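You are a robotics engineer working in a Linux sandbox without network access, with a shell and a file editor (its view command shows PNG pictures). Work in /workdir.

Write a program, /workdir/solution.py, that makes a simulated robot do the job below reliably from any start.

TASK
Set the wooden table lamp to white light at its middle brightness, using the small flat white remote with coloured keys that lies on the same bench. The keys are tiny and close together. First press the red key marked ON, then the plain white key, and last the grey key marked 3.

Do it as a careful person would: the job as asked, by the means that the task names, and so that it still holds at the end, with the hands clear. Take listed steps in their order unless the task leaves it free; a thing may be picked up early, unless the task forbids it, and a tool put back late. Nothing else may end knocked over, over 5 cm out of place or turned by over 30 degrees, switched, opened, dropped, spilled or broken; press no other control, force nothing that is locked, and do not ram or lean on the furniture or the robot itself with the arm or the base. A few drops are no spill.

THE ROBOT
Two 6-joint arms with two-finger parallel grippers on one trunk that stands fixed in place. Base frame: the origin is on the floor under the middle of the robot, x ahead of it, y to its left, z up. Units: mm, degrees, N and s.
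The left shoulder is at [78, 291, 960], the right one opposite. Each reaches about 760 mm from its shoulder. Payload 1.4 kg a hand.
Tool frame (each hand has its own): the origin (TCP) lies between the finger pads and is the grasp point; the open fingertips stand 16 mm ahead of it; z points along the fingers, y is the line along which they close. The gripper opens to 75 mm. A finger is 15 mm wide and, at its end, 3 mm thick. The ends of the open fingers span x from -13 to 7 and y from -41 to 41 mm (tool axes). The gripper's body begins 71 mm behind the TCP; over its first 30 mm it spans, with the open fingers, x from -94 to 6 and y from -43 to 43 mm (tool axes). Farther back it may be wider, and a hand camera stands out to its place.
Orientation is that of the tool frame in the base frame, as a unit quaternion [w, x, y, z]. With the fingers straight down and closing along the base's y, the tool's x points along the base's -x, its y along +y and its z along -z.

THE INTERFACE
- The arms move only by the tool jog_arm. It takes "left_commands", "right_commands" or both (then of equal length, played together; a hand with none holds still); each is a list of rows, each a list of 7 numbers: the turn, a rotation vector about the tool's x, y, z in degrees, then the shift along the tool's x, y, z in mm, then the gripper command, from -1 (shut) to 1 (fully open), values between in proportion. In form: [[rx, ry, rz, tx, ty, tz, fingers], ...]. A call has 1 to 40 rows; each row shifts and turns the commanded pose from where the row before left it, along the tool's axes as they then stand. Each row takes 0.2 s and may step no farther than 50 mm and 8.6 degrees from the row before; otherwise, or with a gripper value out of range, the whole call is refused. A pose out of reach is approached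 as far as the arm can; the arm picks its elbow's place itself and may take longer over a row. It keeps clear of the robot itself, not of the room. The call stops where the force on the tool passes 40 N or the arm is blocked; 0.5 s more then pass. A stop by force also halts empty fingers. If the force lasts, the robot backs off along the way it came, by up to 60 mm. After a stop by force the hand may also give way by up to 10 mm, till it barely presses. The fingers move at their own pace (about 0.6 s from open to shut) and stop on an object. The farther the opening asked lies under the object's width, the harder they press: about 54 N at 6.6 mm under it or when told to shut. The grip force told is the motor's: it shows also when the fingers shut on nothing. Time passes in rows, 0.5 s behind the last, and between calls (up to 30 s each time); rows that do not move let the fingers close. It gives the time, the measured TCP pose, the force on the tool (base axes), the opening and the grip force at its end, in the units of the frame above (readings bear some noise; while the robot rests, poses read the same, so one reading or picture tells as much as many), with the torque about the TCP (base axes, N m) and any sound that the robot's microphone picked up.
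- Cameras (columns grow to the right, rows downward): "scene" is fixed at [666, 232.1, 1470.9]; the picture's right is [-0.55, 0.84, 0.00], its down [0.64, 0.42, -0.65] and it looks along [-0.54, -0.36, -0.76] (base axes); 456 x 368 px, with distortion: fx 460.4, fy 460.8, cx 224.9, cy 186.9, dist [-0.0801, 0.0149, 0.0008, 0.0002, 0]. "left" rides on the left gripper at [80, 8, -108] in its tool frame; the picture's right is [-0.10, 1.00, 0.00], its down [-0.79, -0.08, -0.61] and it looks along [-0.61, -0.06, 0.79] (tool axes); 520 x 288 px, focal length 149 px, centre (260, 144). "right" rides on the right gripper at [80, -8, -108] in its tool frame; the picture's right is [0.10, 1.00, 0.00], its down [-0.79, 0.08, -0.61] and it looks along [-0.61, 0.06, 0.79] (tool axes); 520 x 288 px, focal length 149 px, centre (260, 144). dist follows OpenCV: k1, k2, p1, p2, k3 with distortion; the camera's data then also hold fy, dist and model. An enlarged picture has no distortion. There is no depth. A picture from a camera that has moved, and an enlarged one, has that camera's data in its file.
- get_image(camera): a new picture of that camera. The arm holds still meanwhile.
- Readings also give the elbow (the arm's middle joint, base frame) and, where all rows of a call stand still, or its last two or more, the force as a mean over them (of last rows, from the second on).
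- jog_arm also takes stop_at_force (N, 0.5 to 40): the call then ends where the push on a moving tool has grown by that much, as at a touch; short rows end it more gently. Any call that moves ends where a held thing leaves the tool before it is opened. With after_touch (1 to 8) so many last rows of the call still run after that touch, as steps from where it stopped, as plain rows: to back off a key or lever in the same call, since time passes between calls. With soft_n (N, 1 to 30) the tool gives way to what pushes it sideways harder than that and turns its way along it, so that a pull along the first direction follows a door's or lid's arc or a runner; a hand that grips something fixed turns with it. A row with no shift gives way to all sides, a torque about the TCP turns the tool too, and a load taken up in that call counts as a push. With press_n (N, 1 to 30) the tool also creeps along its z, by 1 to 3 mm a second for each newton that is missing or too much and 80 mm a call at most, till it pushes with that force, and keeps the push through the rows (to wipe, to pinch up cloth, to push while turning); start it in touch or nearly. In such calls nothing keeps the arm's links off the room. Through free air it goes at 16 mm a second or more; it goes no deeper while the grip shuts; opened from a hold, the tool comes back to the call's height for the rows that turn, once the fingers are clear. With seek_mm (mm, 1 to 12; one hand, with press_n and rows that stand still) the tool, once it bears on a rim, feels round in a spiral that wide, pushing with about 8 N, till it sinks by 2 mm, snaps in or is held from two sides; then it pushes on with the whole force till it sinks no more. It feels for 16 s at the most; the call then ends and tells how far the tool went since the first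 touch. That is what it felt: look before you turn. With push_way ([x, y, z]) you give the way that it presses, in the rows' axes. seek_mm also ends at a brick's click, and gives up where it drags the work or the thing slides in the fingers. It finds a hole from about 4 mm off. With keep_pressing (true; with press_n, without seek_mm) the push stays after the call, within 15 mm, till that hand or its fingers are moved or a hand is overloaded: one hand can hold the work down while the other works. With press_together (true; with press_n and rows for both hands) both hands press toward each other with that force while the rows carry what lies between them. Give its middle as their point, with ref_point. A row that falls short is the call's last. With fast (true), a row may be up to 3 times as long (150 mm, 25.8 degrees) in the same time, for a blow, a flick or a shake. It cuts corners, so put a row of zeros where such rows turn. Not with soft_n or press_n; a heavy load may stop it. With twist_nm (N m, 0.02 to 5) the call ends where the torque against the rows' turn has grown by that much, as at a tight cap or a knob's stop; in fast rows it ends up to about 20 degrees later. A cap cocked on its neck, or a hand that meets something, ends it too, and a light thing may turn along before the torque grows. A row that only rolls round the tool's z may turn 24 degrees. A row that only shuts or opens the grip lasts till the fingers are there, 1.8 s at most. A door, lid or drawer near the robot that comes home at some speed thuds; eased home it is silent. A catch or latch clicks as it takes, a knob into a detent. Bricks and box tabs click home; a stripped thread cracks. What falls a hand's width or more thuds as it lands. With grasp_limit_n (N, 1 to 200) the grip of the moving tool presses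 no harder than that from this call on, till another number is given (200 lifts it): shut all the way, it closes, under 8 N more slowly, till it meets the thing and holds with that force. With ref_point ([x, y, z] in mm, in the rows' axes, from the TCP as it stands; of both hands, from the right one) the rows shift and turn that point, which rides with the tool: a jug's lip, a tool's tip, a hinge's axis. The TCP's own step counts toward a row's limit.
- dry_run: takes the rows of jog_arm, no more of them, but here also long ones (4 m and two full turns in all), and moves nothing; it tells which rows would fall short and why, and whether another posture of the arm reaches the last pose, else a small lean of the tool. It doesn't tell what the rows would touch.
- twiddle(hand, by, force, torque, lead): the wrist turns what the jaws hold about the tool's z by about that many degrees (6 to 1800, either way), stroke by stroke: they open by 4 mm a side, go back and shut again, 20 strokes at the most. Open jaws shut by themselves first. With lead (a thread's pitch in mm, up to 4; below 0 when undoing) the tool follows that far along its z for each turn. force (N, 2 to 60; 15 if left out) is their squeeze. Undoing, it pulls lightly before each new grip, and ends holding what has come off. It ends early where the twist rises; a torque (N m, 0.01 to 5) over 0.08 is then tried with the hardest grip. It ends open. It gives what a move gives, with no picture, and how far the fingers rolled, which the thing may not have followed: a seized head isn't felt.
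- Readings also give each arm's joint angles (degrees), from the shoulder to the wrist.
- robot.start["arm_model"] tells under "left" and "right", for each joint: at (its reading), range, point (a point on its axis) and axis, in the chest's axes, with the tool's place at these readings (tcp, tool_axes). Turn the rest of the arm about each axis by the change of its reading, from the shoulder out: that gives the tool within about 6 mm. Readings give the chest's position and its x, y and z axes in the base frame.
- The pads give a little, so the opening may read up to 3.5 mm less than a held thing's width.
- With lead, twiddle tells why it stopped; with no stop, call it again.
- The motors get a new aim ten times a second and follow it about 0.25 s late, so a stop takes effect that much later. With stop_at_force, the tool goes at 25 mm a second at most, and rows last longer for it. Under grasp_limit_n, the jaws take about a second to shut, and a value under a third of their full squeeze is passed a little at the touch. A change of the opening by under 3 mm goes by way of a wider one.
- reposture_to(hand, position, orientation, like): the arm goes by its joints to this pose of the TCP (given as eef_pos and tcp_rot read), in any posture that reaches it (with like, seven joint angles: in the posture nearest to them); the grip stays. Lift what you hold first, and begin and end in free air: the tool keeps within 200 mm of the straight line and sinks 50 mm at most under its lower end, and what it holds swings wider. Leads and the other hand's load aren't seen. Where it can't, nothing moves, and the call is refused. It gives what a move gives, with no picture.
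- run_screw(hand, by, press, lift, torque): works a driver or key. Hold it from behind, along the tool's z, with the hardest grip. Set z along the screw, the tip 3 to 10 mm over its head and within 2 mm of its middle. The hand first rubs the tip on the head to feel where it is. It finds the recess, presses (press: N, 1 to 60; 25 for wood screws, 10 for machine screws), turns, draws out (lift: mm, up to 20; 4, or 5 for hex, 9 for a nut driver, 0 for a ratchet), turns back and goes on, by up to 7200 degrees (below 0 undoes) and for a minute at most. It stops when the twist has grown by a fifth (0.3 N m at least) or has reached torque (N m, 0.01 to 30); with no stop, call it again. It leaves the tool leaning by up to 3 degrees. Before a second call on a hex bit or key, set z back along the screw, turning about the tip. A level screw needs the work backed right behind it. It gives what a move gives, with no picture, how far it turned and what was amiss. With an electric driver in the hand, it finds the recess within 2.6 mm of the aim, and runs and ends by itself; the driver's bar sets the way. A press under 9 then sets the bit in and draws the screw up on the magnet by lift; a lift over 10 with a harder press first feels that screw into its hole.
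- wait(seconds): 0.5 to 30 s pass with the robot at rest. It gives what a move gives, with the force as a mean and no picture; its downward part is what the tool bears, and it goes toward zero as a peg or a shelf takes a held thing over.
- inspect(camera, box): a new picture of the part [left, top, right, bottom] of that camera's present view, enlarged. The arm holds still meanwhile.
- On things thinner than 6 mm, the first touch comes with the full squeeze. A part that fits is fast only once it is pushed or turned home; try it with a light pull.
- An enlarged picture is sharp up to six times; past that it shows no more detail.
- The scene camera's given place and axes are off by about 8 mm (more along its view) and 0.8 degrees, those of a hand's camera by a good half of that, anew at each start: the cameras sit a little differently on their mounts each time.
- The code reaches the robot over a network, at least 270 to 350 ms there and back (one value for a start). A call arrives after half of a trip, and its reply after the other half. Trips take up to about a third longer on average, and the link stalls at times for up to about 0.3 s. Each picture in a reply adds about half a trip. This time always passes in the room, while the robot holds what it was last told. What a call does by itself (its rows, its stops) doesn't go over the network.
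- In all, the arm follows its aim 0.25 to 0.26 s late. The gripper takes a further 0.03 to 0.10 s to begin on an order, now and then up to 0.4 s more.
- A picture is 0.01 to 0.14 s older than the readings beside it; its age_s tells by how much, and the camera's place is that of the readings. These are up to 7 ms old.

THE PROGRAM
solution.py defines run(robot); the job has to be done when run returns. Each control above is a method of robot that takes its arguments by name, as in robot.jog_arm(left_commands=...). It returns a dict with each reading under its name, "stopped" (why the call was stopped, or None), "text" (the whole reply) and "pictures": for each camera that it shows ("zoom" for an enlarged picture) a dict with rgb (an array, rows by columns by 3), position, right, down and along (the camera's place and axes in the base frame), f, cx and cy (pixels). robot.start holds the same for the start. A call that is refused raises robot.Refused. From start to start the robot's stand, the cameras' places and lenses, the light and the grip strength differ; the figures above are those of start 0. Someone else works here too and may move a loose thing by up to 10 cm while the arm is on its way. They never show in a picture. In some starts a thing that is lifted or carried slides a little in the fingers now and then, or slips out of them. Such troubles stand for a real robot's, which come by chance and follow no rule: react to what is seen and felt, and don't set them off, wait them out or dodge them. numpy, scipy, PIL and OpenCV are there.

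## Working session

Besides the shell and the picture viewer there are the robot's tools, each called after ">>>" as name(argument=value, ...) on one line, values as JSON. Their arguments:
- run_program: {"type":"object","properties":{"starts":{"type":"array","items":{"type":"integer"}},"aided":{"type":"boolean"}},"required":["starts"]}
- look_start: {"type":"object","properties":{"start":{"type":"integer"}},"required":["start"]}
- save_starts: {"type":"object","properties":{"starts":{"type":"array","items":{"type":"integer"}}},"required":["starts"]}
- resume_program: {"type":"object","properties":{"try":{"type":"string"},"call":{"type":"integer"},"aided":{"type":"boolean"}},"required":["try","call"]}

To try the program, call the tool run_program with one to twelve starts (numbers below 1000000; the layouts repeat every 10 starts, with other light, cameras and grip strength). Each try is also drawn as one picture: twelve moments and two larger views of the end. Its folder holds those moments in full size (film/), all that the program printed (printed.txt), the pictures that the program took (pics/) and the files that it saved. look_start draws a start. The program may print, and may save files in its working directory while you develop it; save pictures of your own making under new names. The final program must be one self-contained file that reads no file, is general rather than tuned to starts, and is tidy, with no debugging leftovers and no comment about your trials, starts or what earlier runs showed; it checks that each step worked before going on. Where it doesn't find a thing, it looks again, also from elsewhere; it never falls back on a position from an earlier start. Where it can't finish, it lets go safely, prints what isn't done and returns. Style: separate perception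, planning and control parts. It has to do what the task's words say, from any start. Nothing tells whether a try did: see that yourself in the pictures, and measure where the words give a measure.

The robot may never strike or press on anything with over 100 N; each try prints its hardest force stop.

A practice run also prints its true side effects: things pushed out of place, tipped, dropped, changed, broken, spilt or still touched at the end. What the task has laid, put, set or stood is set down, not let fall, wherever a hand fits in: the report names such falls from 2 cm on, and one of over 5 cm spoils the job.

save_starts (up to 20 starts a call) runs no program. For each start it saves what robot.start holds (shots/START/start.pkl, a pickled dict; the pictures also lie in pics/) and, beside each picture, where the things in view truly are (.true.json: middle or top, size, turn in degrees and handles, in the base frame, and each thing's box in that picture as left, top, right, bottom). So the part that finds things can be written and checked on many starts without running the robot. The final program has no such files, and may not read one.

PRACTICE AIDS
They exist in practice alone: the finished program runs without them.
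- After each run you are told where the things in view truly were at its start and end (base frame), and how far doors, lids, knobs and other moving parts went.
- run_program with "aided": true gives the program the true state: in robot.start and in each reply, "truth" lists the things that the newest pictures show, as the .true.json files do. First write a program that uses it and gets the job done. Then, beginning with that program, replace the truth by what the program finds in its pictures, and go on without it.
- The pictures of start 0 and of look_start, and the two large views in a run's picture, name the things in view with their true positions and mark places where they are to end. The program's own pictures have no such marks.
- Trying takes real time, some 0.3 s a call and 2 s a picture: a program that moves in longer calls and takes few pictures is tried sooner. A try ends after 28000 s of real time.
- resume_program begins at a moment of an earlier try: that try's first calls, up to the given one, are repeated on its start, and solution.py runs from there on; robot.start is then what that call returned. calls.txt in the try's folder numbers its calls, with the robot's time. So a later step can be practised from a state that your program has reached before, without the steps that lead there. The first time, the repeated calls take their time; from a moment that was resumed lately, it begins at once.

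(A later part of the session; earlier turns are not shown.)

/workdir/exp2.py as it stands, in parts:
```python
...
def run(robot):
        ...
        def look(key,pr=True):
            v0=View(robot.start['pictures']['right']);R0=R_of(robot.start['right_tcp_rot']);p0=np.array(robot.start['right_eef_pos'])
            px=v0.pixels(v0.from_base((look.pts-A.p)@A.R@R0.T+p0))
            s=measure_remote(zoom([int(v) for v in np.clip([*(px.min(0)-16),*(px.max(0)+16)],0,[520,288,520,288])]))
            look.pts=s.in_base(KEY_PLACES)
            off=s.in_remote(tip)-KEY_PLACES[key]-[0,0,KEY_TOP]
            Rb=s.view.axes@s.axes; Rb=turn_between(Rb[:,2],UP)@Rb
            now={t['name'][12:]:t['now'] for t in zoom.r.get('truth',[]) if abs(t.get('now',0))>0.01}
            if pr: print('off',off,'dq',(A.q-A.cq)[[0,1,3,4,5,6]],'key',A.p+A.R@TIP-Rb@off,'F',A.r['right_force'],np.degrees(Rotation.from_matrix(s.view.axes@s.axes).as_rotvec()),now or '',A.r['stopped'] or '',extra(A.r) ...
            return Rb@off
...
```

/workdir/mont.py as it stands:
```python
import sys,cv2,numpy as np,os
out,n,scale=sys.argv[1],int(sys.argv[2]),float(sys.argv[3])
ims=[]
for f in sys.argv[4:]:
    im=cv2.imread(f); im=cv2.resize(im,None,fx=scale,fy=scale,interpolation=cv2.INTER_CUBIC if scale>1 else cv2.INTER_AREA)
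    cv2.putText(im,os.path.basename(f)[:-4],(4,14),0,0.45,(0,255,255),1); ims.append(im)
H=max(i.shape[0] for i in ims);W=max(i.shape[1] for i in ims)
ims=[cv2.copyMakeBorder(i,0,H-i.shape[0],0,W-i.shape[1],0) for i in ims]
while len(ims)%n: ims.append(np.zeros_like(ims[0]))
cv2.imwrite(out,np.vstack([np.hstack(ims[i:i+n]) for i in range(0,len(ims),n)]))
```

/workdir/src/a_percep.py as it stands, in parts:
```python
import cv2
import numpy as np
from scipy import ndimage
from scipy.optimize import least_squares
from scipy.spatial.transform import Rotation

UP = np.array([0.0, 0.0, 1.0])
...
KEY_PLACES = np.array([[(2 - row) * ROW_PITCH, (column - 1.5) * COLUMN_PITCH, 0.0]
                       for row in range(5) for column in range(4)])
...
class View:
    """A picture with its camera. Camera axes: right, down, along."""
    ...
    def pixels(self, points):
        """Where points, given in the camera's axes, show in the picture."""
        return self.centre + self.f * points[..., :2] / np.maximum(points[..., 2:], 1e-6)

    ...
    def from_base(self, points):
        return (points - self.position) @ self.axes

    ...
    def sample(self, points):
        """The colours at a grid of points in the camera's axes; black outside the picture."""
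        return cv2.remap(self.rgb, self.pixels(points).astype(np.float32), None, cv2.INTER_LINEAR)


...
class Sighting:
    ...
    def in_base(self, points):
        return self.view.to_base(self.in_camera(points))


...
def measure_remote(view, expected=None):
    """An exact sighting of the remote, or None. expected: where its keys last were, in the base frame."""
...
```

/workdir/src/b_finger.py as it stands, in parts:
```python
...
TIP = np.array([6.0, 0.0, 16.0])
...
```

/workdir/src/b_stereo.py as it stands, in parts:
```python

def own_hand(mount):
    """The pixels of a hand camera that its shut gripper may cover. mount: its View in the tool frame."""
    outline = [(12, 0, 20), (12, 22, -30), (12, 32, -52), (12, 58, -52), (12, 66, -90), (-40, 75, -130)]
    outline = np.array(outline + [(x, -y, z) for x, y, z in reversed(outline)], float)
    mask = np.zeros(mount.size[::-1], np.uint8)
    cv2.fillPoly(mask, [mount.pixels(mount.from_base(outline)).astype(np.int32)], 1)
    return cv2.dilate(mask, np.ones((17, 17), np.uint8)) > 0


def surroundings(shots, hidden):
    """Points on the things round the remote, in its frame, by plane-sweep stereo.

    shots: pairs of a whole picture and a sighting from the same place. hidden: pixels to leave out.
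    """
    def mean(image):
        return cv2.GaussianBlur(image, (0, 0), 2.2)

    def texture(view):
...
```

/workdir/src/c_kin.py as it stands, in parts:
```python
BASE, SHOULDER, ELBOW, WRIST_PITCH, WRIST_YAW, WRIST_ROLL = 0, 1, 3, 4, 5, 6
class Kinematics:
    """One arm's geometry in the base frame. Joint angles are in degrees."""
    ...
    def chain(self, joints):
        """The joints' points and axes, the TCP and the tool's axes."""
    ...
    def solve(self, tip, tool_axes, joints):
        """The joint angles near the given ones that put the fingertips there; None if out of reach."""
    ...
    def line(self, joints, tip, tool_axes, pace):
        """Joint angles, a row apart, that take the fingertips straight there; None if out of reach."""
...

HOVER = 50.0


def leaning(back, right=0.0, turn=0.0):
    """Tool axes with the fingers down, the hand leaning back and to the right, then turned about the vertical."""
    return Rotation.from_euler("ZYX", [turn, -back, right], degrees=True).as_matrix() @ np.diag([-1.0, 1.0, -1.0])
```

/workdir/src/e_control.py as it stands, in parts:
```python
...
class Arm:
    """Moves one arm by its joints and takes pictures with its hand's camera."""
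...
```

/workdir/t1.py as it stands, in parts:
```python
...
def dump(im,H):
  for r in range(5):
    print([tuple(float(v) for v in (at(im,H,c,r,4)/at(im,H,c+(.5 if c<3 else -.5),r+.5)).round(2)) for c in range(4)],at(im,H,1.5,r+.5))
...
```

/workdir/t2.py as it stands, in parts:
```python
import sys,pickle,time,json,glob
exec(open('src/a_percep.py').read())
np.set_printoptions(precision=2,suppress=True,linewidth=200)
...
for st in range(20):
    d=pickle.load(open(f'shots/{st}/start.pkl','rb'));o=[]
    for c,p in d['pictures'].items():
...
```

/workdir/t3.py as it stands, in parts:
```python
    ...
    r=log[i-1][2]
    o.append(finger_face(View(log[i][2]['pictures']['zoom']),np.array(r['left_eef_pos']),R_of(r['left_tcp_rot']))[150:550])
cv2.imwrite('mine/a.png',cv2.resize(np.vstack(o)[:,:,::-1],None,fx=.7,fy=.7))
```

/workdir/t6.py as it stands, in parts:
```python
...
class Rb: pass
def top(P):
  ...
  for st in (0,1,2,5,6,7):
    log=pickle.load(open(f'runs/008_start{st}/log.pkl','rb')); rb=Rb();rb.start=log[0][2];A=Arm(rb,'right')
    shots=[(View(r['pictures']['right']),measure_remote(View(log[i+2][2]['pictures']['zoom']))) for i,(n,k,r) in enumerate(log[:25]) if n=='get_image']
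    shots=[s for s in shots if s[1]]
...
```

View /workdir/start0/pics/000_scene.png

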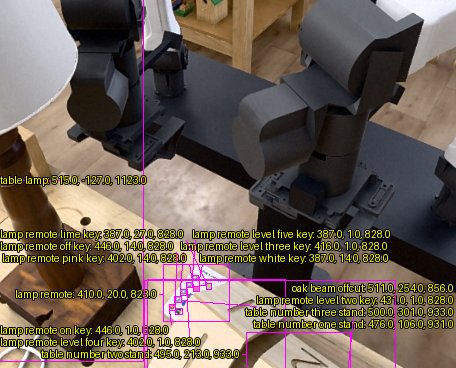

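```bash
cd /workdir && ls runs runs/008_start6 runs/008_start6/pics | head -120; cut -c1-200 runs/008_start6/printed.txt | head -60
```

```text
runs:
002_start0
003_start3
004_start8
005_start8
006_start4
007_start4
008_start0
008_start1
008_start2
008_start5
008_start6
008_start7

runs/008_start6:
calls.txt
film
film.png
log.pkl
pics
printed.txt
solution.py

runs/008_start6/pics:
000_left.json
000_left.png
000_right.json
000_right.png
000_scene.json
000_scene.png
004_right.json
004_right.png
005_zoom.json
005_zoom.png
006_zoom.json
006_zoom.png
008_right.json
008_right.png
009_zoom.json
009_zoom.png
010_zoom.json
010_zoom.png
013_right.json
013_right.png
014_zoom.json
014_zoom.png
015_zoom.json
015_zoom.png
017_right.json
017_right.png
018_zoom.json
018_zoom.png
019_zoom.json
019_zoom.png
023_zoom.json
023_zoom.png
025_zoom.json
025_zoom.png
028_zoom.json
028_zoom.png
030_zoom.json
030_zoom.png
031_zoom.json
031_zoom.png
034_zoom.json
034_zoom.png
036_zoom.json
036_zoom.png
038_zoom.json
038_zoom.png
041_zoom.json
041_zoom.png
043_zoom.json
043_zoom.png
045_zoom.json
045_zoom.png
048_zoom.json
048_zoom.png
050_zoom.json
050_zoom.png
052_zoom.json
052_zoom.png
054_zoom.json
054_zoom.png
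057_zoom.json
057_zoom.png
059_zoom.json
059_zoom.png
062_zoom.json
062_zoom.png
064_zoom.json
064_zoom.png
066_zoom.json
066_zoom.png
069_zoom.json
069_zoom.png
071_zoom.json
071_zoom.png
074_zoom.json
074_zoom.png
076_zoom.json
076_zoom.png
078_zoom.json
078_zoom.png
081_zoom.json
081_zoom.png
083_zoom.json
083_zoom.png
085_zoom.json
085_zoom.png
088_zoom.json
088_zoom.png
090_zoom.json
090_zoom.png
093_zoom.json
093_zoom.png
095_zoom.json
095_zoom.png
098_zoom.json
098_zoom.png
DBG scales [1.0571, 1.0336, 1.0515, 1.0411, 1.0459, 1.0426] -0.35 6.82
tip [  1.2 -11.9 142.3]
27 ON off [-160.1  -18.    52.2] dq [-0.   0.4 -0.1  0.1  0.  -0. ] key [444.    3.9 832.2] 6 0.02 [ 3.2 -0.1 -1.9] 0 
29 ON off [-2.2 -1.  51.5] dq [ 0.2 -0.4  0.2 -0.2  0.6  0.3] key [446.2   5.3 832.5] 19 0.08 [ 3.1 -0.9 -1.9] 0 
31 ON off [ 2.6  2.4 53.3] dq [ 0.1 -0.2 -0.1  0.6  0.2  0.3] key [446.2   5.4 833. ] 19 0.08 [ 3.1 -1.  -1.9] 0 
33 ON off [ 4.9  3.8 46.8] dq [ 0.2 -0.7 -0.   0.4  0.2  0.3] key [446.3   5.4 833. ] 19 0.07 [ 3.1 -0.9 -1.9] 0 
35 ON off [ 5.3  3.9 34.1] dq [ 0.2 -0.5 -0.  -0.   0.2  0.3] key [446.    5.9 832.4] 19 0.05 [ 3.1 -0.9 -1.8] 0 
37 ON off [ 3.5  2.3 23. ] dq [ 0.1 -0.6  0.1 -0.1  0.1  0.3] key [446.5   5.7 832.5] 19 0.06 [ 3.1 -0.9 -1.9] 0 
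39 ON off [ 1.8  1.2 14.6] dq [ 0.1 -0.6  0.1  0.   0.1  0.3] key [446.2   5.7 832.3] 19 0.05 [ 3.  -0.8 -1.9] 0 
41 ON off [0.7 0.3 8.3] dq [ 0.2 -0.3 -0.   0.3  0.1  0.3] key [445.9   6.1 831.9] 19 0.06 [ 3.  -0.8 -1.9] 0 
43 ON off [1.7 1.  8.6] dq [ 0.1 -0.8 -0.   0.3  0.1  0.3] key [446.3   5.6 832.6] 19 0.06 [ 3.  -0.8 -1.9] 0 
45 ON off [2.4 1.4 6.7] dq [ 0.1 -0.8 -0.  -0.1  0.1  0.3] key [446.1   6.  832.1] 19 0.07 [ 3.1 -0.8 -1.9] 0 
47 ON off [1.4 0.7 3.9] dq [ 0.  -0.8  0.1 -0.2  0.1  0.3] key [446.3   5.7 832.1] 19 0.06 [ 3.  -0.8 -1.9] 0 
49 ON off [1.2 0.5 2.8] dq [ 0.  -0.9  0.1 -0.3  0.1  0.3] key [446.2   5.9 832.2] 19 0.04 [ 3.  -0.7 -1.9] 0 
PUSH ON clicks 0 1 51 ON off [ 0.8  0.2 -0.5] dq [ 0.  -2.3 -0.7  0.5 -0.   0.3] key [446.    5.9 830.8] 18 0.04 [ 3.  -0.6 -1.8] 1 {'on key': 1.2}
53 white off [66.7 -9.6 43.1] dq [ 0.1  0.8 -0.1  0.1  0.1  0.3] key [387.3  21.6 834. ] 19 0.06 [ 3.1 -1.  -1.6] 1 
55 white off [ 2.3  0.2 46.8] dq [-0.3  0.7 -0.3 -0.1 -0.5 -0.2] key [385.8  21.1 833.1] 19 0.05 [ 3.4 -0.7 -1.5] 1 
57 white off [ 4.   2.6 47.5] dq [-0.3  0.7 -0.2  0.4 -0.3  0.1] key [385.8  21.4 833.3] 19 0.07 [ 3.4 -0.7 -1.4] 1 
59 white off [ 3.5  2.9 38.1] dq [-0.1 -0.5 -0.2  0.6 -0.2  0.1] key [385.6  21.6 832.4] 19 0.05 [ 3.3 -0.6 -1.4] 1 
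61 white off [ 4.6  4.  29.1] dq [-0.3 -0.6 -0.1  0.1 -0.3  0.1] key [385.5  21.6 832. ] 17 0.05 [ 3.3 -0.7 -1.5] 1 
63 white off [ 2.8  1.7 18.1] dq [-0.3 -0.5 -0.1  0.1 -0.1  0.2] key [385.9  21.4 832. ] 15 0.07 [ 3.3 -0.6 -1.6] 1 
65 white off [ 2.   1.1 12.6] dq [-0.2 -0.5  0.   0.2 -0.1  0.2] key [385.7  21.7 831.7] 12 0.08 [ 3.4 -0.7 -1.6] 1 
67 white off [1.2 1.1 9.2] dq [-0.2 -0.7  0.   0.2 -0.   0.2] key [385.6  22.1 831.5] 9 0.07 [ 3.5 -0.9 -1.6] 1 
69 white off [0.6 0.7 4.9] dq [-0.2 -0.5  0.   0.2 -0.   0.2] key [385.9  22.1 831.6] 9 0.06 [ 3.4 -0.9 -1.7] 1 
71 white off [0.1 0.3 3. ] dq [-0.2 -0.5  0.   0.2 -0.   0.2] key [385.9  22.2 831.5] 9 0.07 [ 3.4 -0.9 -1.7] 1 
PUSH white clicks 1 2 73 white off [-0.4  0.2  0.3] dq [-0.1 -2.5 -0.7  0.8  0.1  0.2] key [386.   22.2 829.9] 9 0.08 [ 3.4 -0.9 -1.8] 2 {'white key': 1.2}
75 3 off [-20.9  22.   45.1] dq [-0.4  0.8 -0.3  0.3 -0.1  0.1] key [416.1   7.  833.7] 19 0.06 [ 3.4 -0.6 -1.5] 2 
77 3 off [-2.4 -0.3 51.5] dq [ 0.1 -0.7  1.1 -0.9  0.2  0.4] key [417.1   6.9 832. ] 19 0.06 [ 3.3 -0.8 -1.8] 2 
79 3 off [ 3.2  3.7 54.7] dq [ 0.1 -0.5  0.5  0.1  0.1  0.4] key [417.1   6.8 832.9] 19 0.08 [ 3.3 -0.8 -1.7] 2 
81 3 off [ 5.1  5.1 46.9] dq [ 0.1 -0.8  0.5 -0.2  0.   0.4] key [417.2   6.9 832.6] 19 0.05 [ 3.3 -0.8 -1.7] 2 
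83 3 off [ 3.5  3.1 33.9] dq [ 0.2 -0.6  0.5  0.   0.   0.3] key [417.1   6.9 832.5] 19 0.08 [ 3.2 -0.8 -1.8] 2 
85 3 off [ 3.9  3.3 25.1] dq [ 0.2 -0.9  0.6 -0.2  0.   0.3] key [417.1   6.9 832.4] 19 0.09 [ 3.2 -0.9 -1.8] 2 
87 3 off [ 2.9  2.8 17.2] dq [ 0.2 -0.9  0.5 -0.4 -0.1  0.3] key [417.2   7.  832.5] 18 0.05 [ 3.2 -0.8 -1.8] 2 
89 3 off [ 1.5  1.3 10.1] dq [ 0.1 -0.7  0.4 -0.3 -0.1  0.3] key [417.3   7.  831.9] 15 0.06 [ 3.3 -0.6 -1.8] 2 
91 3 off [0.7 0.5 6.3] dq [ 0.1 -0.6  0.4 -0.1 -0.1  0.2] key [417.4   6.7 831.7] 15 0.07 [ 3.3 -0.6 -1.8] 2 
93 3 off [0.2 0.1 3.7] dq [ 0.1 -0.6  0.4 -0.  -0.1  0.2] key [417.2   6.8 832.1] 15 0.06 [ 3.3 -0.6 -1.8] 2 
95 3 off [0.5 0.3 1.7] dq [ 0.1 -0.4  0.2 -0.  -0.1  0.2] key [417.3   7.1 832.2] 14 0.05 [ 3.3 -0.7 -1.8] 2 
PUSH 3 clicks 2 3 97 3 off [ 0.6  0.3 -0.3] dq [ 0.1 -2.4 -0.3  0.1 -0.4  0.1] key [417.2   8.  830.6] 14 0.05 [ 3.3 -0.5 -1.3] 3 {'level three key': 1.2}
clicks 3
..........                                                                                                                                                                                              
```

View /workdir/runs/008_start6/film.png

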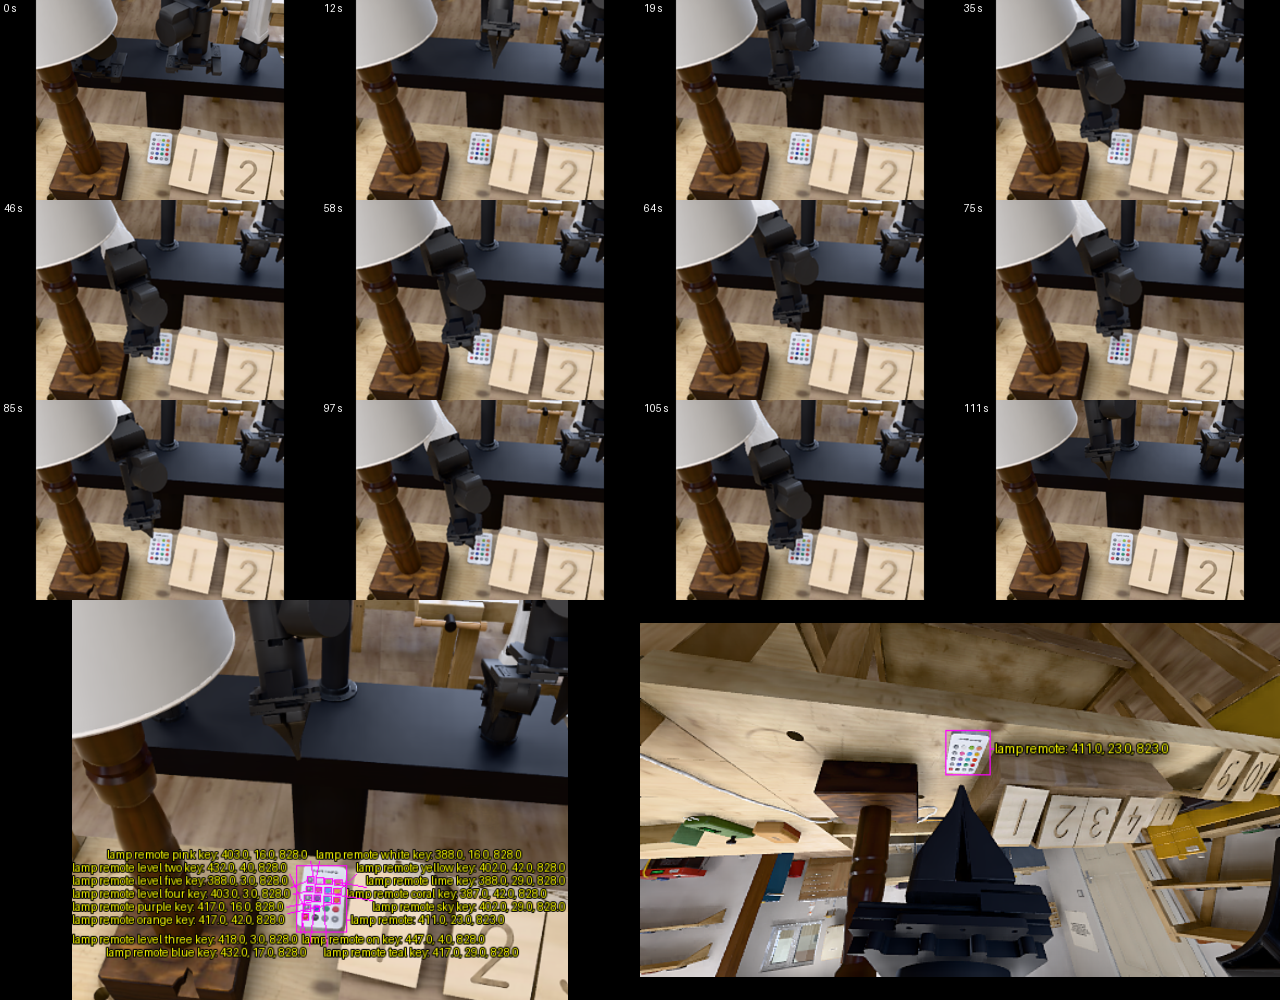

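```bash
cd /workdir && python3 mont.py mine/a.png 3 1 runs/008_start6/pics/{000_right,000_left,004_right,008_right,013_right,017_right,023_zoom,030_zoom,031_zoom}.png && cat runs/008_start6/calls.txt | head -40
```

```text
1 3.0 s jog_arm
2 5.9 s jog_arm
3 6.2 s get_image
4 6.7 s inspect
5 7.2 s inspect
6 9.2 s jog_arm
7 9.5 s get_image
8 10.0 s inspect
9 10.4 s inspect
10 12.5 s jog_arm
11 12.8 s get_image
12 13.3 s inspect
13 13.7 s inspect
14 15.2 s jog_arm
15 15.5 s get_image
16 16.0 s inspect
17 16.5 s inspect
18 19.3 s jog_arm
19 21.4 s jog_arm
20 21.7 s inspect
21 23.8 s jog_arm
22 24.1 s inspect
23 26.1 s jog_arm
24 26.5 s inspect
25 28.8 s jog_arm
26 29.1 s inspect
27 29.7 s inspect
28 34.5 s jog_arm
29 34.8 s inspect
30 36.7 s jog_arm
31 37.0 s inspect
32 38.9 s jog_arm
33 39.2 s inspect
34 40.9 s jog_arm
35 41.2 s inspect
36 42.9 s jog_arm
37 43.2 s inspect
38 44.7 s jog_arm
39 45.0 s inspect
40 46.5 s jog_arm
```

View /workdir/mine/a.png

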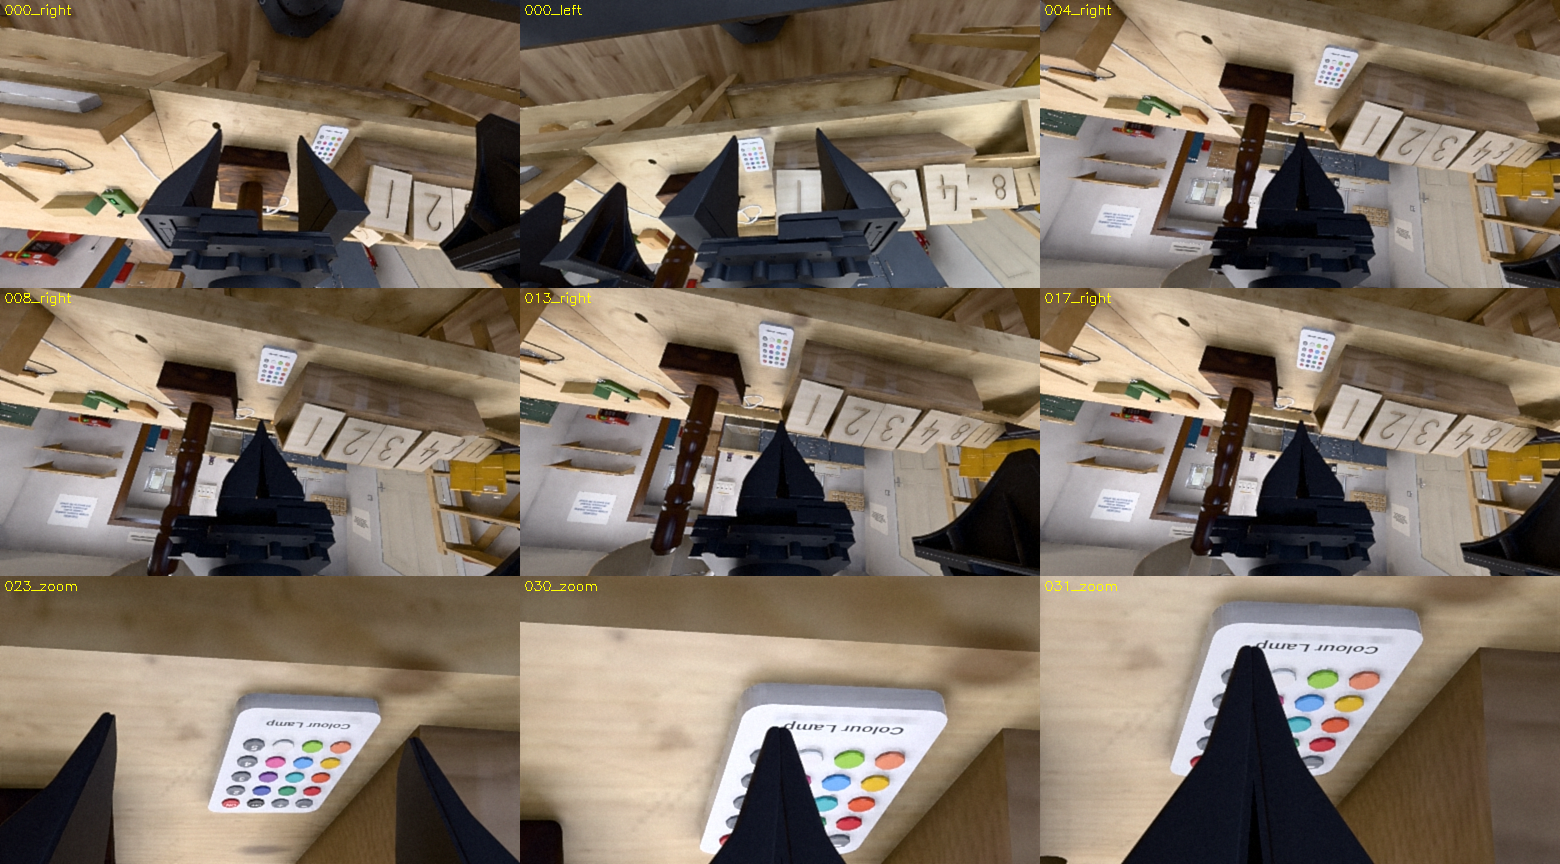

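```bash
cd /workdir && cat > t7.py <<'EOF'
from t6 import *
np.set_printoptions(precision=1,suppress=True,linewidth=200)
ims=[]
for st in (0,1,2,5,6,7):
    log=pickle.load(open(f'runs/008_start{st}/log.pkl','rb')); rb=Rb();rb.start=log[0][2];A=Arm(rb,'right')
    vs=[View(r['pictures']['right']) for i,(n,k,r) in enumerate(log[:25]) if n=='get_image']
    mx=np.max([v.rgb for v in vs],axis=0)
    A.mount.rgb=mx
    y,z=np.meshgrid(np.arange(-80,80,.4),np.arange(40,-160,-.5))
    im=A.mount.sample(A.mount.from_base(np.stack([0*y+6,y,z],-1)))
    im=(255*(im/255)**.6).astype('u1')[:,:,::-1].copy()
    for yy in range(-60,61,20): cv2.line(im,(int((yy+80)/.4),0),(int((yy+80)/.4),400),(0,200,0))
    for zz in range(20,-160,-20): cv2.line(im,(0,(40-zz)*2),(400,(40-zz)*2),(0,200,0)); cv2.putText(im,str(zz),(0,(40-zz)*2),0,.4,(0,0,255))
    ims.append(im)
cv2.imwrite('mine/a.png',np.vstack([np.hstack(ims[:3]),np.hstack(ims[3:])]))
for st in range(20):
    s=pickle.load(open(f'shots/{st}/start.pkl','rb')); print(st,s['left_eef_pos'],s['right_eef_pos'])
K=A.kinematics; print(K.points,K.low,K.high); p,a,t,R=K.chain(K.home); print((p-t)@R)
print(log[3][2]['text'])
EOF
python3 t7.py
```

```text
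0 [295.3, 154.5, 1026.4] [307.6, -130.2, 990.3]
1 [357.0, 227.2, 990.3] [258.7, -88.0, 989.9]
2 [312.9, 114.5, 990.7] [315.5, -110.0, 990.1]
3 [298.5, 146.0, 1022.9] [316.8, -108.6, 990.7]
4 [298.2, 146.3, 990.7] [266.0, -62.1, 1020.1]
5 [312.1, 116.1, 990.7] [261.0, -80.7, 990.6]
6 [258.0, 86.1, 990.7] [306.5, -133.9, 990.6]
7 [244.2, 119.5, 1033.2] [265.8, -65.0, 989.7]
8 [248.2, 109.5, 1027.7] [258.4, -87.2, 990.5]
9 [298.1, 147.7, 1029.3] [295.3, -152.8, 989.7]
10 [311.7, 122.6, 990.5] [301.2, -140.9, 990.2]
11 [288.5, 166.7, 990.0] [267.2, -57.4, 1018.8]
12 [313.4, 113.2, 990.8] [315.0, -112.0, 990.2]
13 [295.8, 150.8, 990.6] [305.7, -132.5, 990.5]
14 [324.5, 223.5, 990.3] [314.2, -111.4, 990.7]
15 [306.5, 131.7, 990.9] [316.1, -108.6, 990.2]
16 [316.2, 108.4, 990.9] [259.5, -85.0, 990.7]
17 [290.1, 164.1, 990.0] [258.3, -84.0, 1010.5]
18 [289.7, 161.0, 1011.5] [299.7, -145.2, 1025.6]
19 [304.0, 136.8, 990.2] [301.3, -141.2, 1012.3]
[[  60.1 -299.9  919.1]
 [  74.6 -286.1  960. ]
 [  74.6 -286.1  960. ]
 [ 126.2 -237.1 1214.2]
 [ 308.9  -64.  1230.3]
 [ 337.6  -36.8 1156.4]
 [ 309.1  -64.1 1121. ]] [-148.  -88.    0.    2.  -88.    2. -118.] [173. 118.   0. 175.  88. 178. 118.]
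[[ 207.3 -233.7   70.5]
 [ 192.5 -220.2   29.6]
 [ 192.5 -220.2   29.6]
 [ 139.4 -172.4 -224.5]
 [ -44.3   -0.3 -240.3]
 [ -72.8   27.1 -166.3]
 [ -44.     0.  -131. ]]
taken
```

View /workdir/mine/a.png

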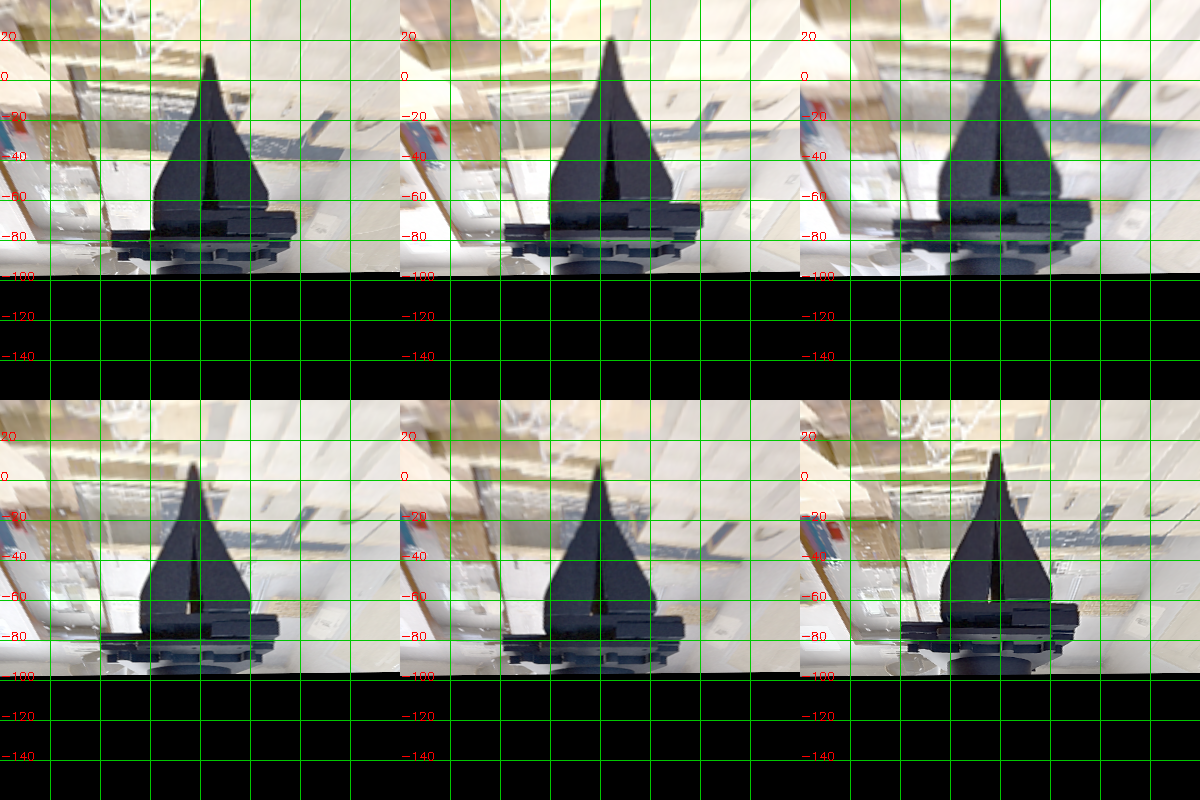

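```bash
cd /workdir && python3 - <<'EOF'
s=open('src/b_stereo.py').read()
a=s.index('def own_hand'); b=s.index('def surroundings')
s=s[:a]+'''def own_hand(mount):
    """The pixels of a hand camera that its shut gripper may cover. mount: its View in the tool frame."""
    half = [(7, 28), (30, -45), (30, -57), (44, -57), (44, -110)]
    outline = np.array([(TIP[0], side * y, z) for side in (1, -1) for y, z in half[::side]])
    mask = np.zeros(mount.size[::-1], np.uint8)
    cv2.fillPoly(mask, [mount.pixels(mount.from_base(outline)).astype(np.int32)], 1)
    return cv2.dilate(mask, np.ones((7, 7), np.uint8)) > 0


'''+s[b:]
open('src/b_stereo.py','w').write(s)
EOF
cat > t8.py <<'EOF'
from t6 import *
np.set_printoptions(precision=1,suppress=True,linewidth=200)
out=[];D={}
for st in (0,1,2,5,6,7):
    log=pickle.load(open(f'runs/008_start{st}/log.pkl','rb')); rb=Rb();rb.start=log[0][2];A=Arm(rb,'right')
    shots=[(View(r['pictures']['right']),measure_remote(View(log[i+2][2]['pictures']['zoom']))) for i,(n,k,r) in enumerate(log[:25]) if n=='get_image']
    hid=own_hand(A.mount);P=np.vstack([surroundings(shots[i:]+shots[:i],hid) for i in (0,2)])
    print(st,len(P),[s.in_base(np.zeros(3)) for _,s in shots])
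    D[st]=(P,shots[-1][1].level_axes,shots[-1][1].in_base(np.zeros(3)),{k:v for k,v in rb.start.items() if k!='pictures'})
    Q=P[(np.abs(P[:,1]+147)<120)&(P[:,0]<250)]
    side=np.full((330,220,3),70,np.uint8);u=(100+Q[:,0]*.5).astype(int);v=(300-Q[:,2]*.5).astype(int);ok=(u>=0)&(u<220)&(v>=0)&(v<330);side[v[ok],u[ok]]=255
    out.append(np.hstack([top(P),side]))
pickle.dump(D,open('mine/clouds.pkl','wb'))
cv2.imwrite('mine/a.png',np.vstack([np.hstack(out[i:i+2]) for i in (0,2,4)]))
EOF
python3 t8.py
```

```text
0 107553 [array([421.8,  28.7, 834.3]), array([419.6,  27.9, 832.9]), array([418. ,  29.4, 832. ]), array([421.3,  27.3, 832.8])]
1 133219 [array([464.7,  58.9, 818.9]), array([466.8,  61.1, 821.8]), array([468.2,  58.3, 824.5]), array([468.5,  56.6, 821.9])]
2 113534 [array([456.1,  26.3, 818.5]), array([456.4,  24.8, 817.1]), array([454.7,  25.2, 815.3]), array([457.1,  23.8, 816.9])]
5 132895 [array([465.2,  19. , 828.5]), array([464.9,  18.3, 827.9]), array([462.9,  18.9, 827.2]), array([465.9,  17.1, 827.7])]
6 125163 [array([416. ,  35.6, 838.5]), array([414.1,  34.2, 835.5]), array([412.4,  36.1, 833. ]), array([415.2,  33.9, 835.4])]
7 129634 [array([472.4,  64.5, 823.4]), array([473.8,  65.1, 824.8]), array([474.1,  64.4, 826.2]), array([475.1,  62.3, 825. ])]
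```

View /workdir/mine/a.png

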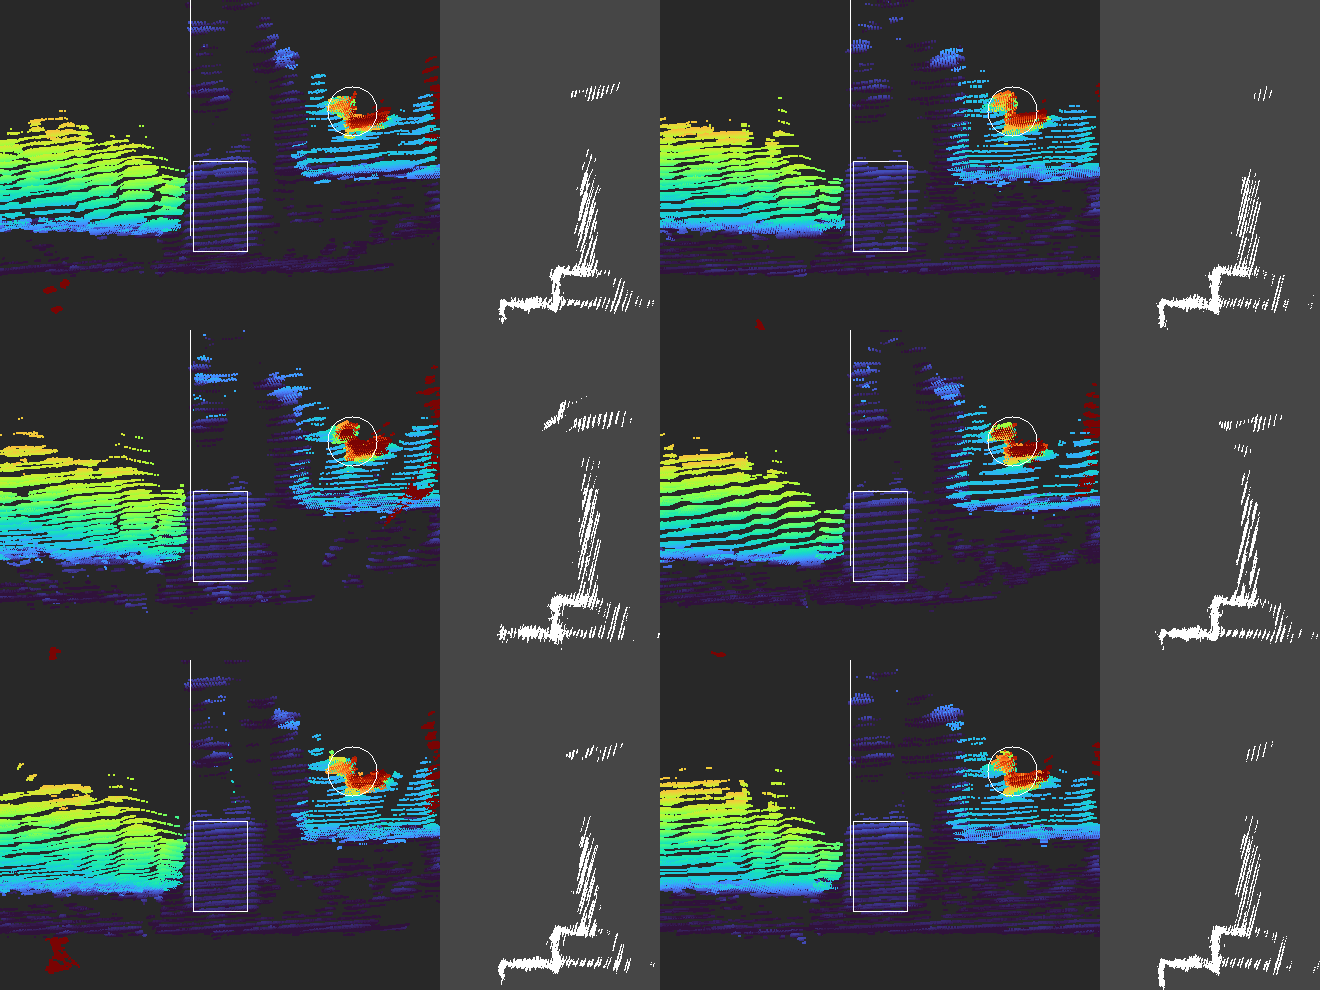

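```bash
cd /workdir && python3 - <<'EOF'
s=open('src/c_kin.py').read()
s=s[:s.index('\n\nHOVER = 50.0')]
open('src/c_kin.py','w').write(s)
s=open('src/a_percep.py').read()
s=s.replace("import cv2\n","from itertools import product\n\nimport cv2\n",1).replace("from scipy.spatial.transform","from scipy.spatial import cKDTree\nfrom scipy.spatial.transform")
open('src/a_percep.py','w').write(s)
EOF
cat > src/d_plan.py <<'EOF'


HOVER = 50.0  # height over the keys at which the fingertips travel
SURVEY_SPOTS = np.array([[-120, -40, 190], [-120, 0, 155], [-120, 40, 190], [-120, 0, 190]], float)
HAND_SPHERES = np.array(  # x, y, z and radius, in the tool frame
    [(2, 0, 5, 6), (-8, 0, -15, 14), (-22, 0, -40, 27)]                # shut fingers
    + [(x, y, -80, 26) for x in (-16, -44, -72) for y in (-24, 24)]    # body
    + [(-44, 0, -125, 38), (-44, 0, -166, 45), (-44, 0, -205, 45)]     # wrist
    + [(35, 0, -120, 28), (80, 0, -115, 32)], float)                   # camera
HAND_MARGINS = 8 + 0.15 * np.linalg.norm(HAND_SPHERES[:, :3] - TIP, axis=1)
FOREARM_RADIUS, FOREARM_MARGIN = 50.0, 40.0
STRETCHED_ELBOW, EASY_ELBOW = 25.0, 55.0


def leaning(back, right=0.0, turn=0.0):
    """Tool axes with the fingers down, the hand leaning back and to the right, then turned about the vertical."""
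    return Rotation.from_euler("ZYX", [turn, -back, right], degrees=True).as_matrix() @ np.diag([-1.0, 1.0, -1.0])


class Stance:
    """A way for one arm to hold its hand over the keys, with a score; it is usable if that is above zero."""

    def __init__(self, kinematics, lean, keys, obstacles):
        self.tool_axes = leaning(*lean)
        sight = self.tool_axes @ np.array([-74, 0, 124.])
        self.gate = keys.mean(axis=0) + [-25, 0, 0] + 65 * sight / sight[2]
        tips = np.vstack([keys[SEQUENCE], keys[SEQUENCE] + HOVER * UP,
                          np.linspace(self.gate, keys[SEQUENCE[0]] + HOVER * UP, 5, endpoint=False)])
        postures = [kinematics.solve(tip, self.tool_axes, kinematics.home) for tip in tips]
        if any(joints is None for joints in postures):
            self.score = -np.inf
            return
        self.reach = (min(joints[ELBOW] for joints in postures) - STRETCHED_ELBOW) / (EASY_ELBOW - STRETCHED_ELBOW)
        self.lim=min(np.minimum(j-kinematics.low,kinematics.high-j)[[0,1,4,5,6]].min() for j in postures)
        hand = tips[:, None] + (HAND_SPHERES[:, :3] - TIP) @ self.tool_axes.T
        forearm = [np.linspace(*kinematics.chain(joints)[0][[ELBOW, WRIST_PITCH]], 6) for joints in postures]
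        d=((obstacles.query(hand, [8])[0][..., 0] - HAND_SPHERES[:, 3]) / HAND_MARGINS)
        self.worst=np.unravel_index(d.argmin(),d.shape)
        self.room = min(d.min(), (obstacles.query(forearm, [8])[0].min() - FOREARM_RADIUS) / FOREARM_MARGIN)
        self.score = min(self.room, self.reach, 1) - np.abs(np.subtract(lean, (25, 0, 0))) @ [0.01, 0.003, 0.003]
EOF
cat > t9.py <<'EOF'
import sys,time,pickle
for f in 'a_percep b_finger b_stereo c_kin d_plan'.split(): exec(open(f'src/{f}.py').read())
SEQUENCE=[0,17,8]
D=pickle.load(open('mine/clouds.pkl','rb'))
for st,shift in [(0,0),(6,0),(2,0),(1,0),(7,0),(1,[100,0,0]),(1,[70,-55,0]),(0,[-10,-100,0])]:
    P,ax,o,start=D[st];P=P[(P[:,2]>15)&(np.linalg.norm(P,axis=1)<700)];T=cKDTree(P@ax.T+o);keys=(KEY_PLACES+shift)@ax.T+o
    print('start',st,shift,o.round())
    for side in ('right','left'):
        K=Kinematics(start,side);t=time.time()
        S=[(l,Stance(K,l,keys,T)) for l in product((20,25,30,35),(-20,-10,0,10,20),(-30,-15,0,15,30))]
        S.sort(key=lambda a:-a[1].score)
        for l,s in S[:4 if side=='right' else 2]+[((25,12,0),Stance(K,(25,12,0),keys,T))]*(side=='right'):
            if s.score>-99: print('  ',side,l,'score %.2f room %.2f elbow %.0f lim %.0f'%(s.score,s.room,25+30*s.reach,s.lim),[int(v) for v in s.worst],round(time.time()-t,1))
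EOF
python3 t9.py
```

```text
start 0 0 [421.  27. 833.]
   right (30, 10, 0) score 0.91 room 0.99 elbow 86 lim 55 [1, 8] 2.2
   right (25, 10, -15) score 0.89 room 0.97 elbow 77 lim 43 [0, 4] 2.2
   right (35, 10, 0) score 0.87 room 1.12 elbow 92 lim 57 [0, 6] 2.2
   right (20, 10, -15) score 0.85 room 0.97 elbow 71 lim 38 [1, 8] 2.2
   right (25, 12, 0) score 0.84 room 0.87 elbow 81 lim 50 [0, 3] 2.2
   left (30, 10, 0) score 0.91 room 0.99 elbow 64 lim 29 [1, 8] 2.0
   left (25, 10, -15) score 0.89 room 0.97 elbow 65 lim 34 [0, 4] 2.0
start 6 0 [415.  34. 835.]
   right (30, 10, 0) score 0.92 room 1.07 elbow 85 lim 54 [1, 8] 2.3
   right (20, 10, -15) score 0.88 room 1.00 elbow 71 lim 38 [1, 8] 2.3
   right (25, 10, -15) score 0.87 room 0.95 elbow 77 lim 42 [0, 4] 2.3
   right (35, 10, 0) score 0.87 room 1.12 elbow 92 lim 56 [0, 6] 2.3
   right (25, 12, 0) score 0.91 room 0.94 elbow 80 lim 49 [1, 8] 2.3
   left (30, 10, 0) score 0.92 room 1.07 elbow 68 lim 29 [1, 8] 1.8
   left (35, 10, 0) score 0.87 room 1.12 elbow 76 lim 29 [0, 6] 1.8
start 2 0 [457.  24. 817.]
   right (35, 10, 0) score 0.87 room 1.05 elbow 86 lim 63 [1, 8] 2.3
   right (30, 10, 0) score 0.84 room 0.92 elbow 78 lim 55 [1, 8] 2.3
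   right (25, 10, -15) score 0.82 room 0.89 elbow 69 lim 44 [1, 6] 2.3
   right (25, 10, 0) score 0.77 room 0.80 elbow 70 lim 47 [1, 8] 2.3
   right (25, 12, 0) score 0.88 room 0.92 elbow 72 lim 49 [1, 8] 2.3
   left (35, 10, 0) score 0.87 room 1.05 elbow 63 lim 35 [1, 8] 2.1
   left (30, 10, 0) score 0.84 room 0.92 elbow 53 lim 30 [1, 8] 2.1
start 1 0 [469.  57. 822.]
   right (30, 10, 0) score 0.91 room 0.99 elbow 64 lim 48 [0, 3] 3.2
   right (30, 10, -15) score 0.88 room 1.02 elbow 60 lim 43 [0, 4] 3.2
   right (25, 10, 0) score 0.87 room 0.90 elbow 54 lim 39 [0, 3] 3.2
   right (35, 10, 0) score 0.87 room 1.12 elbow 73 lim 57 [0, 5] 3.2
   right (25, 12, 0) score 0.75 room 0.78 elbow 57 lim 42 [0, 3] 3.2
   left (35, 20, -15) score 0.41 room 0.61 elbow 71 lim 39 [0, 5] 2.0
   left (35, 20, 0) score 0.38 room 0.54 elbow 52 lim 19 [0, 3] 2.0
start 7 0 [475.  62. 825.]
   right (30, 10, 0) score 0.92 room 1.03 elbow 59 lim 46 [0, 3] 3.5
   right (30, 10, -15) score 0.87 room 1.00 elbow 55 lim 40 [0, 4] 3.5
   right (35, 10, 0) score 0.87 room 1.14 elbow 69 lim 55 [0, 5] 3.5
   right (35, 10, -15) score 0.77 room 0.94 elbow 63 lim 45 [0, 4] 3.5
   right (25, 12, 0) score 0.79 room 0.82 elbow 51 lim 39 [0, 3] 3.5
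   left (35, 20, 0) score 0.31 room 0.47 elbow 51 lim 20 [0, 5] 2.1
   left (30, 20, 0) score 0.24 room 0.35 elbow 36 lim 16 [0, 3] 2.1
start 1 [100, 0, 0] [469.  57. 822.]
   right (35, 20, -15) score -0.09 room 0.12 elbow 38 lim 47 [2, 3] 5.6
   right (35, 20, -30) score -0.19 room 0.06 elbow 28 lim 38 [2, 13] 5.6
   right (35, 20, 0) score -0.21 room -0.05 elbow 36 lim 47 [2, 3] 5.6
   left (35, 20, -30) score -0.60 room -0.35 elbow 44 lim 45 [2, 13] 3.6
   left (35, 10, -15) score -0.69 room -0.52 elbow 33 lim 36 [2, 13] 3.6
start 1 [70, -55, 0] [469.  57. 822.]
   right (30, -20, 30) score -0.54 room -0.34 elbow 30 lim 31 [2, 2] 3.5
   right (35, -20, 30) score -0.76 room -0.51 elbow 51 lim 47 [2, 2] 3.5
   right (30, -10, 30) score -0.85 room -0.68 elbow 37 lim 35 [2, 2] 3.5
   right (35, -10, 15) score -0.87 room -0.70 elbow 44 lim 40 [2, 2] 3.5
   right (25, 12, 0) score -1.25 room -1.21 elbow 31 lim 30 [2, 2] 3.5
   left (30, -20, 30) score -0.54 room -0.34 elbow 52 lim 46 [2, 2] 4.0
   left (25, -20, 30) score -0.55 room -0.40 elbow 44 lim 39 [2, 2] 4.0
start 0 [-10, -100, 0] [421.  27. 833.]
   right (35, 20, -15) score -0.39 room -0.18 elbow 119 lim 53 [0, 2] 1.7
   right (35, 20, -30) score -0.42 room -0.17 elbow 117 lim 28 [0, 2] 1.7
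   right (30, 20, -30) score -0.45 room -0.25 elbow 114 lim 39 [0, 2] 1.7
   right (35, 20, 0) score -0.46 room -0.30 elbow 117 lim 51 [0, 2] 1.7
   right (25, 12, 0) score -0.84 room -0.80 elbow 102 lim 56 [0, 2] 1.7
   left (35, 20, -30) score -0.42 room -0.17 elbow 52 lim 35 [0, 2] 3.4
   left (30, 20, -30) score -0.45 room -0.25 elbow 34 lim 23 [0, 2] 3.4
```

```bash
cd /workdir && cat > t10.py <<'EOF'
from t6 import *
ims=[]
for st,cam,oth in ((6,'left','right'),(7,'left','right'),(5,'right','left'),(16,'right','left'),(4,'right','left'),(1,'right','left')):
    rb=Rb();rb.start=pickle.load(open(f'shots/{st}/start.pkl','rb'));A=Arm(rb,oth);v=View(rb.start['pictures'][cam])
    x,z=np.meshgrid(np.arange(-140,60,.5),np.arange(-150,50,.5))
    im=v.sample(v.from_base(np.stack([x,0*x+(42 if oth=='right' else -42),z],-1)@A.tool_axes.T+A.tcp))
    im=(255*(im/255)**.5).astype('u1')[:,:,::-1].copy()
    for xx in range(-120,61,20): cv2.line(im,((xx+140)*2,0),((xx+140)*2,400),(0,200,0)); cv2.putText(im,str(xx),((xx+140)*2,395),0,.35,(0,0,255))
    for zz in range(-140,50,20): cv2.line(im,(0,(zz+150)*2),(400,(zz+150)*2),(0,200,0)); cv2.putText(im,str(zz),(0,(zz+150)*2),0,.4,(0,0,255))
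    ims.append(im)
cv2.imwrite('mine/a.png',np.vstack([np.hstack(ims[:3]),np.hstack(ims[3:])]))
EOF
python3 t10.py
```

```text
(no output)
```

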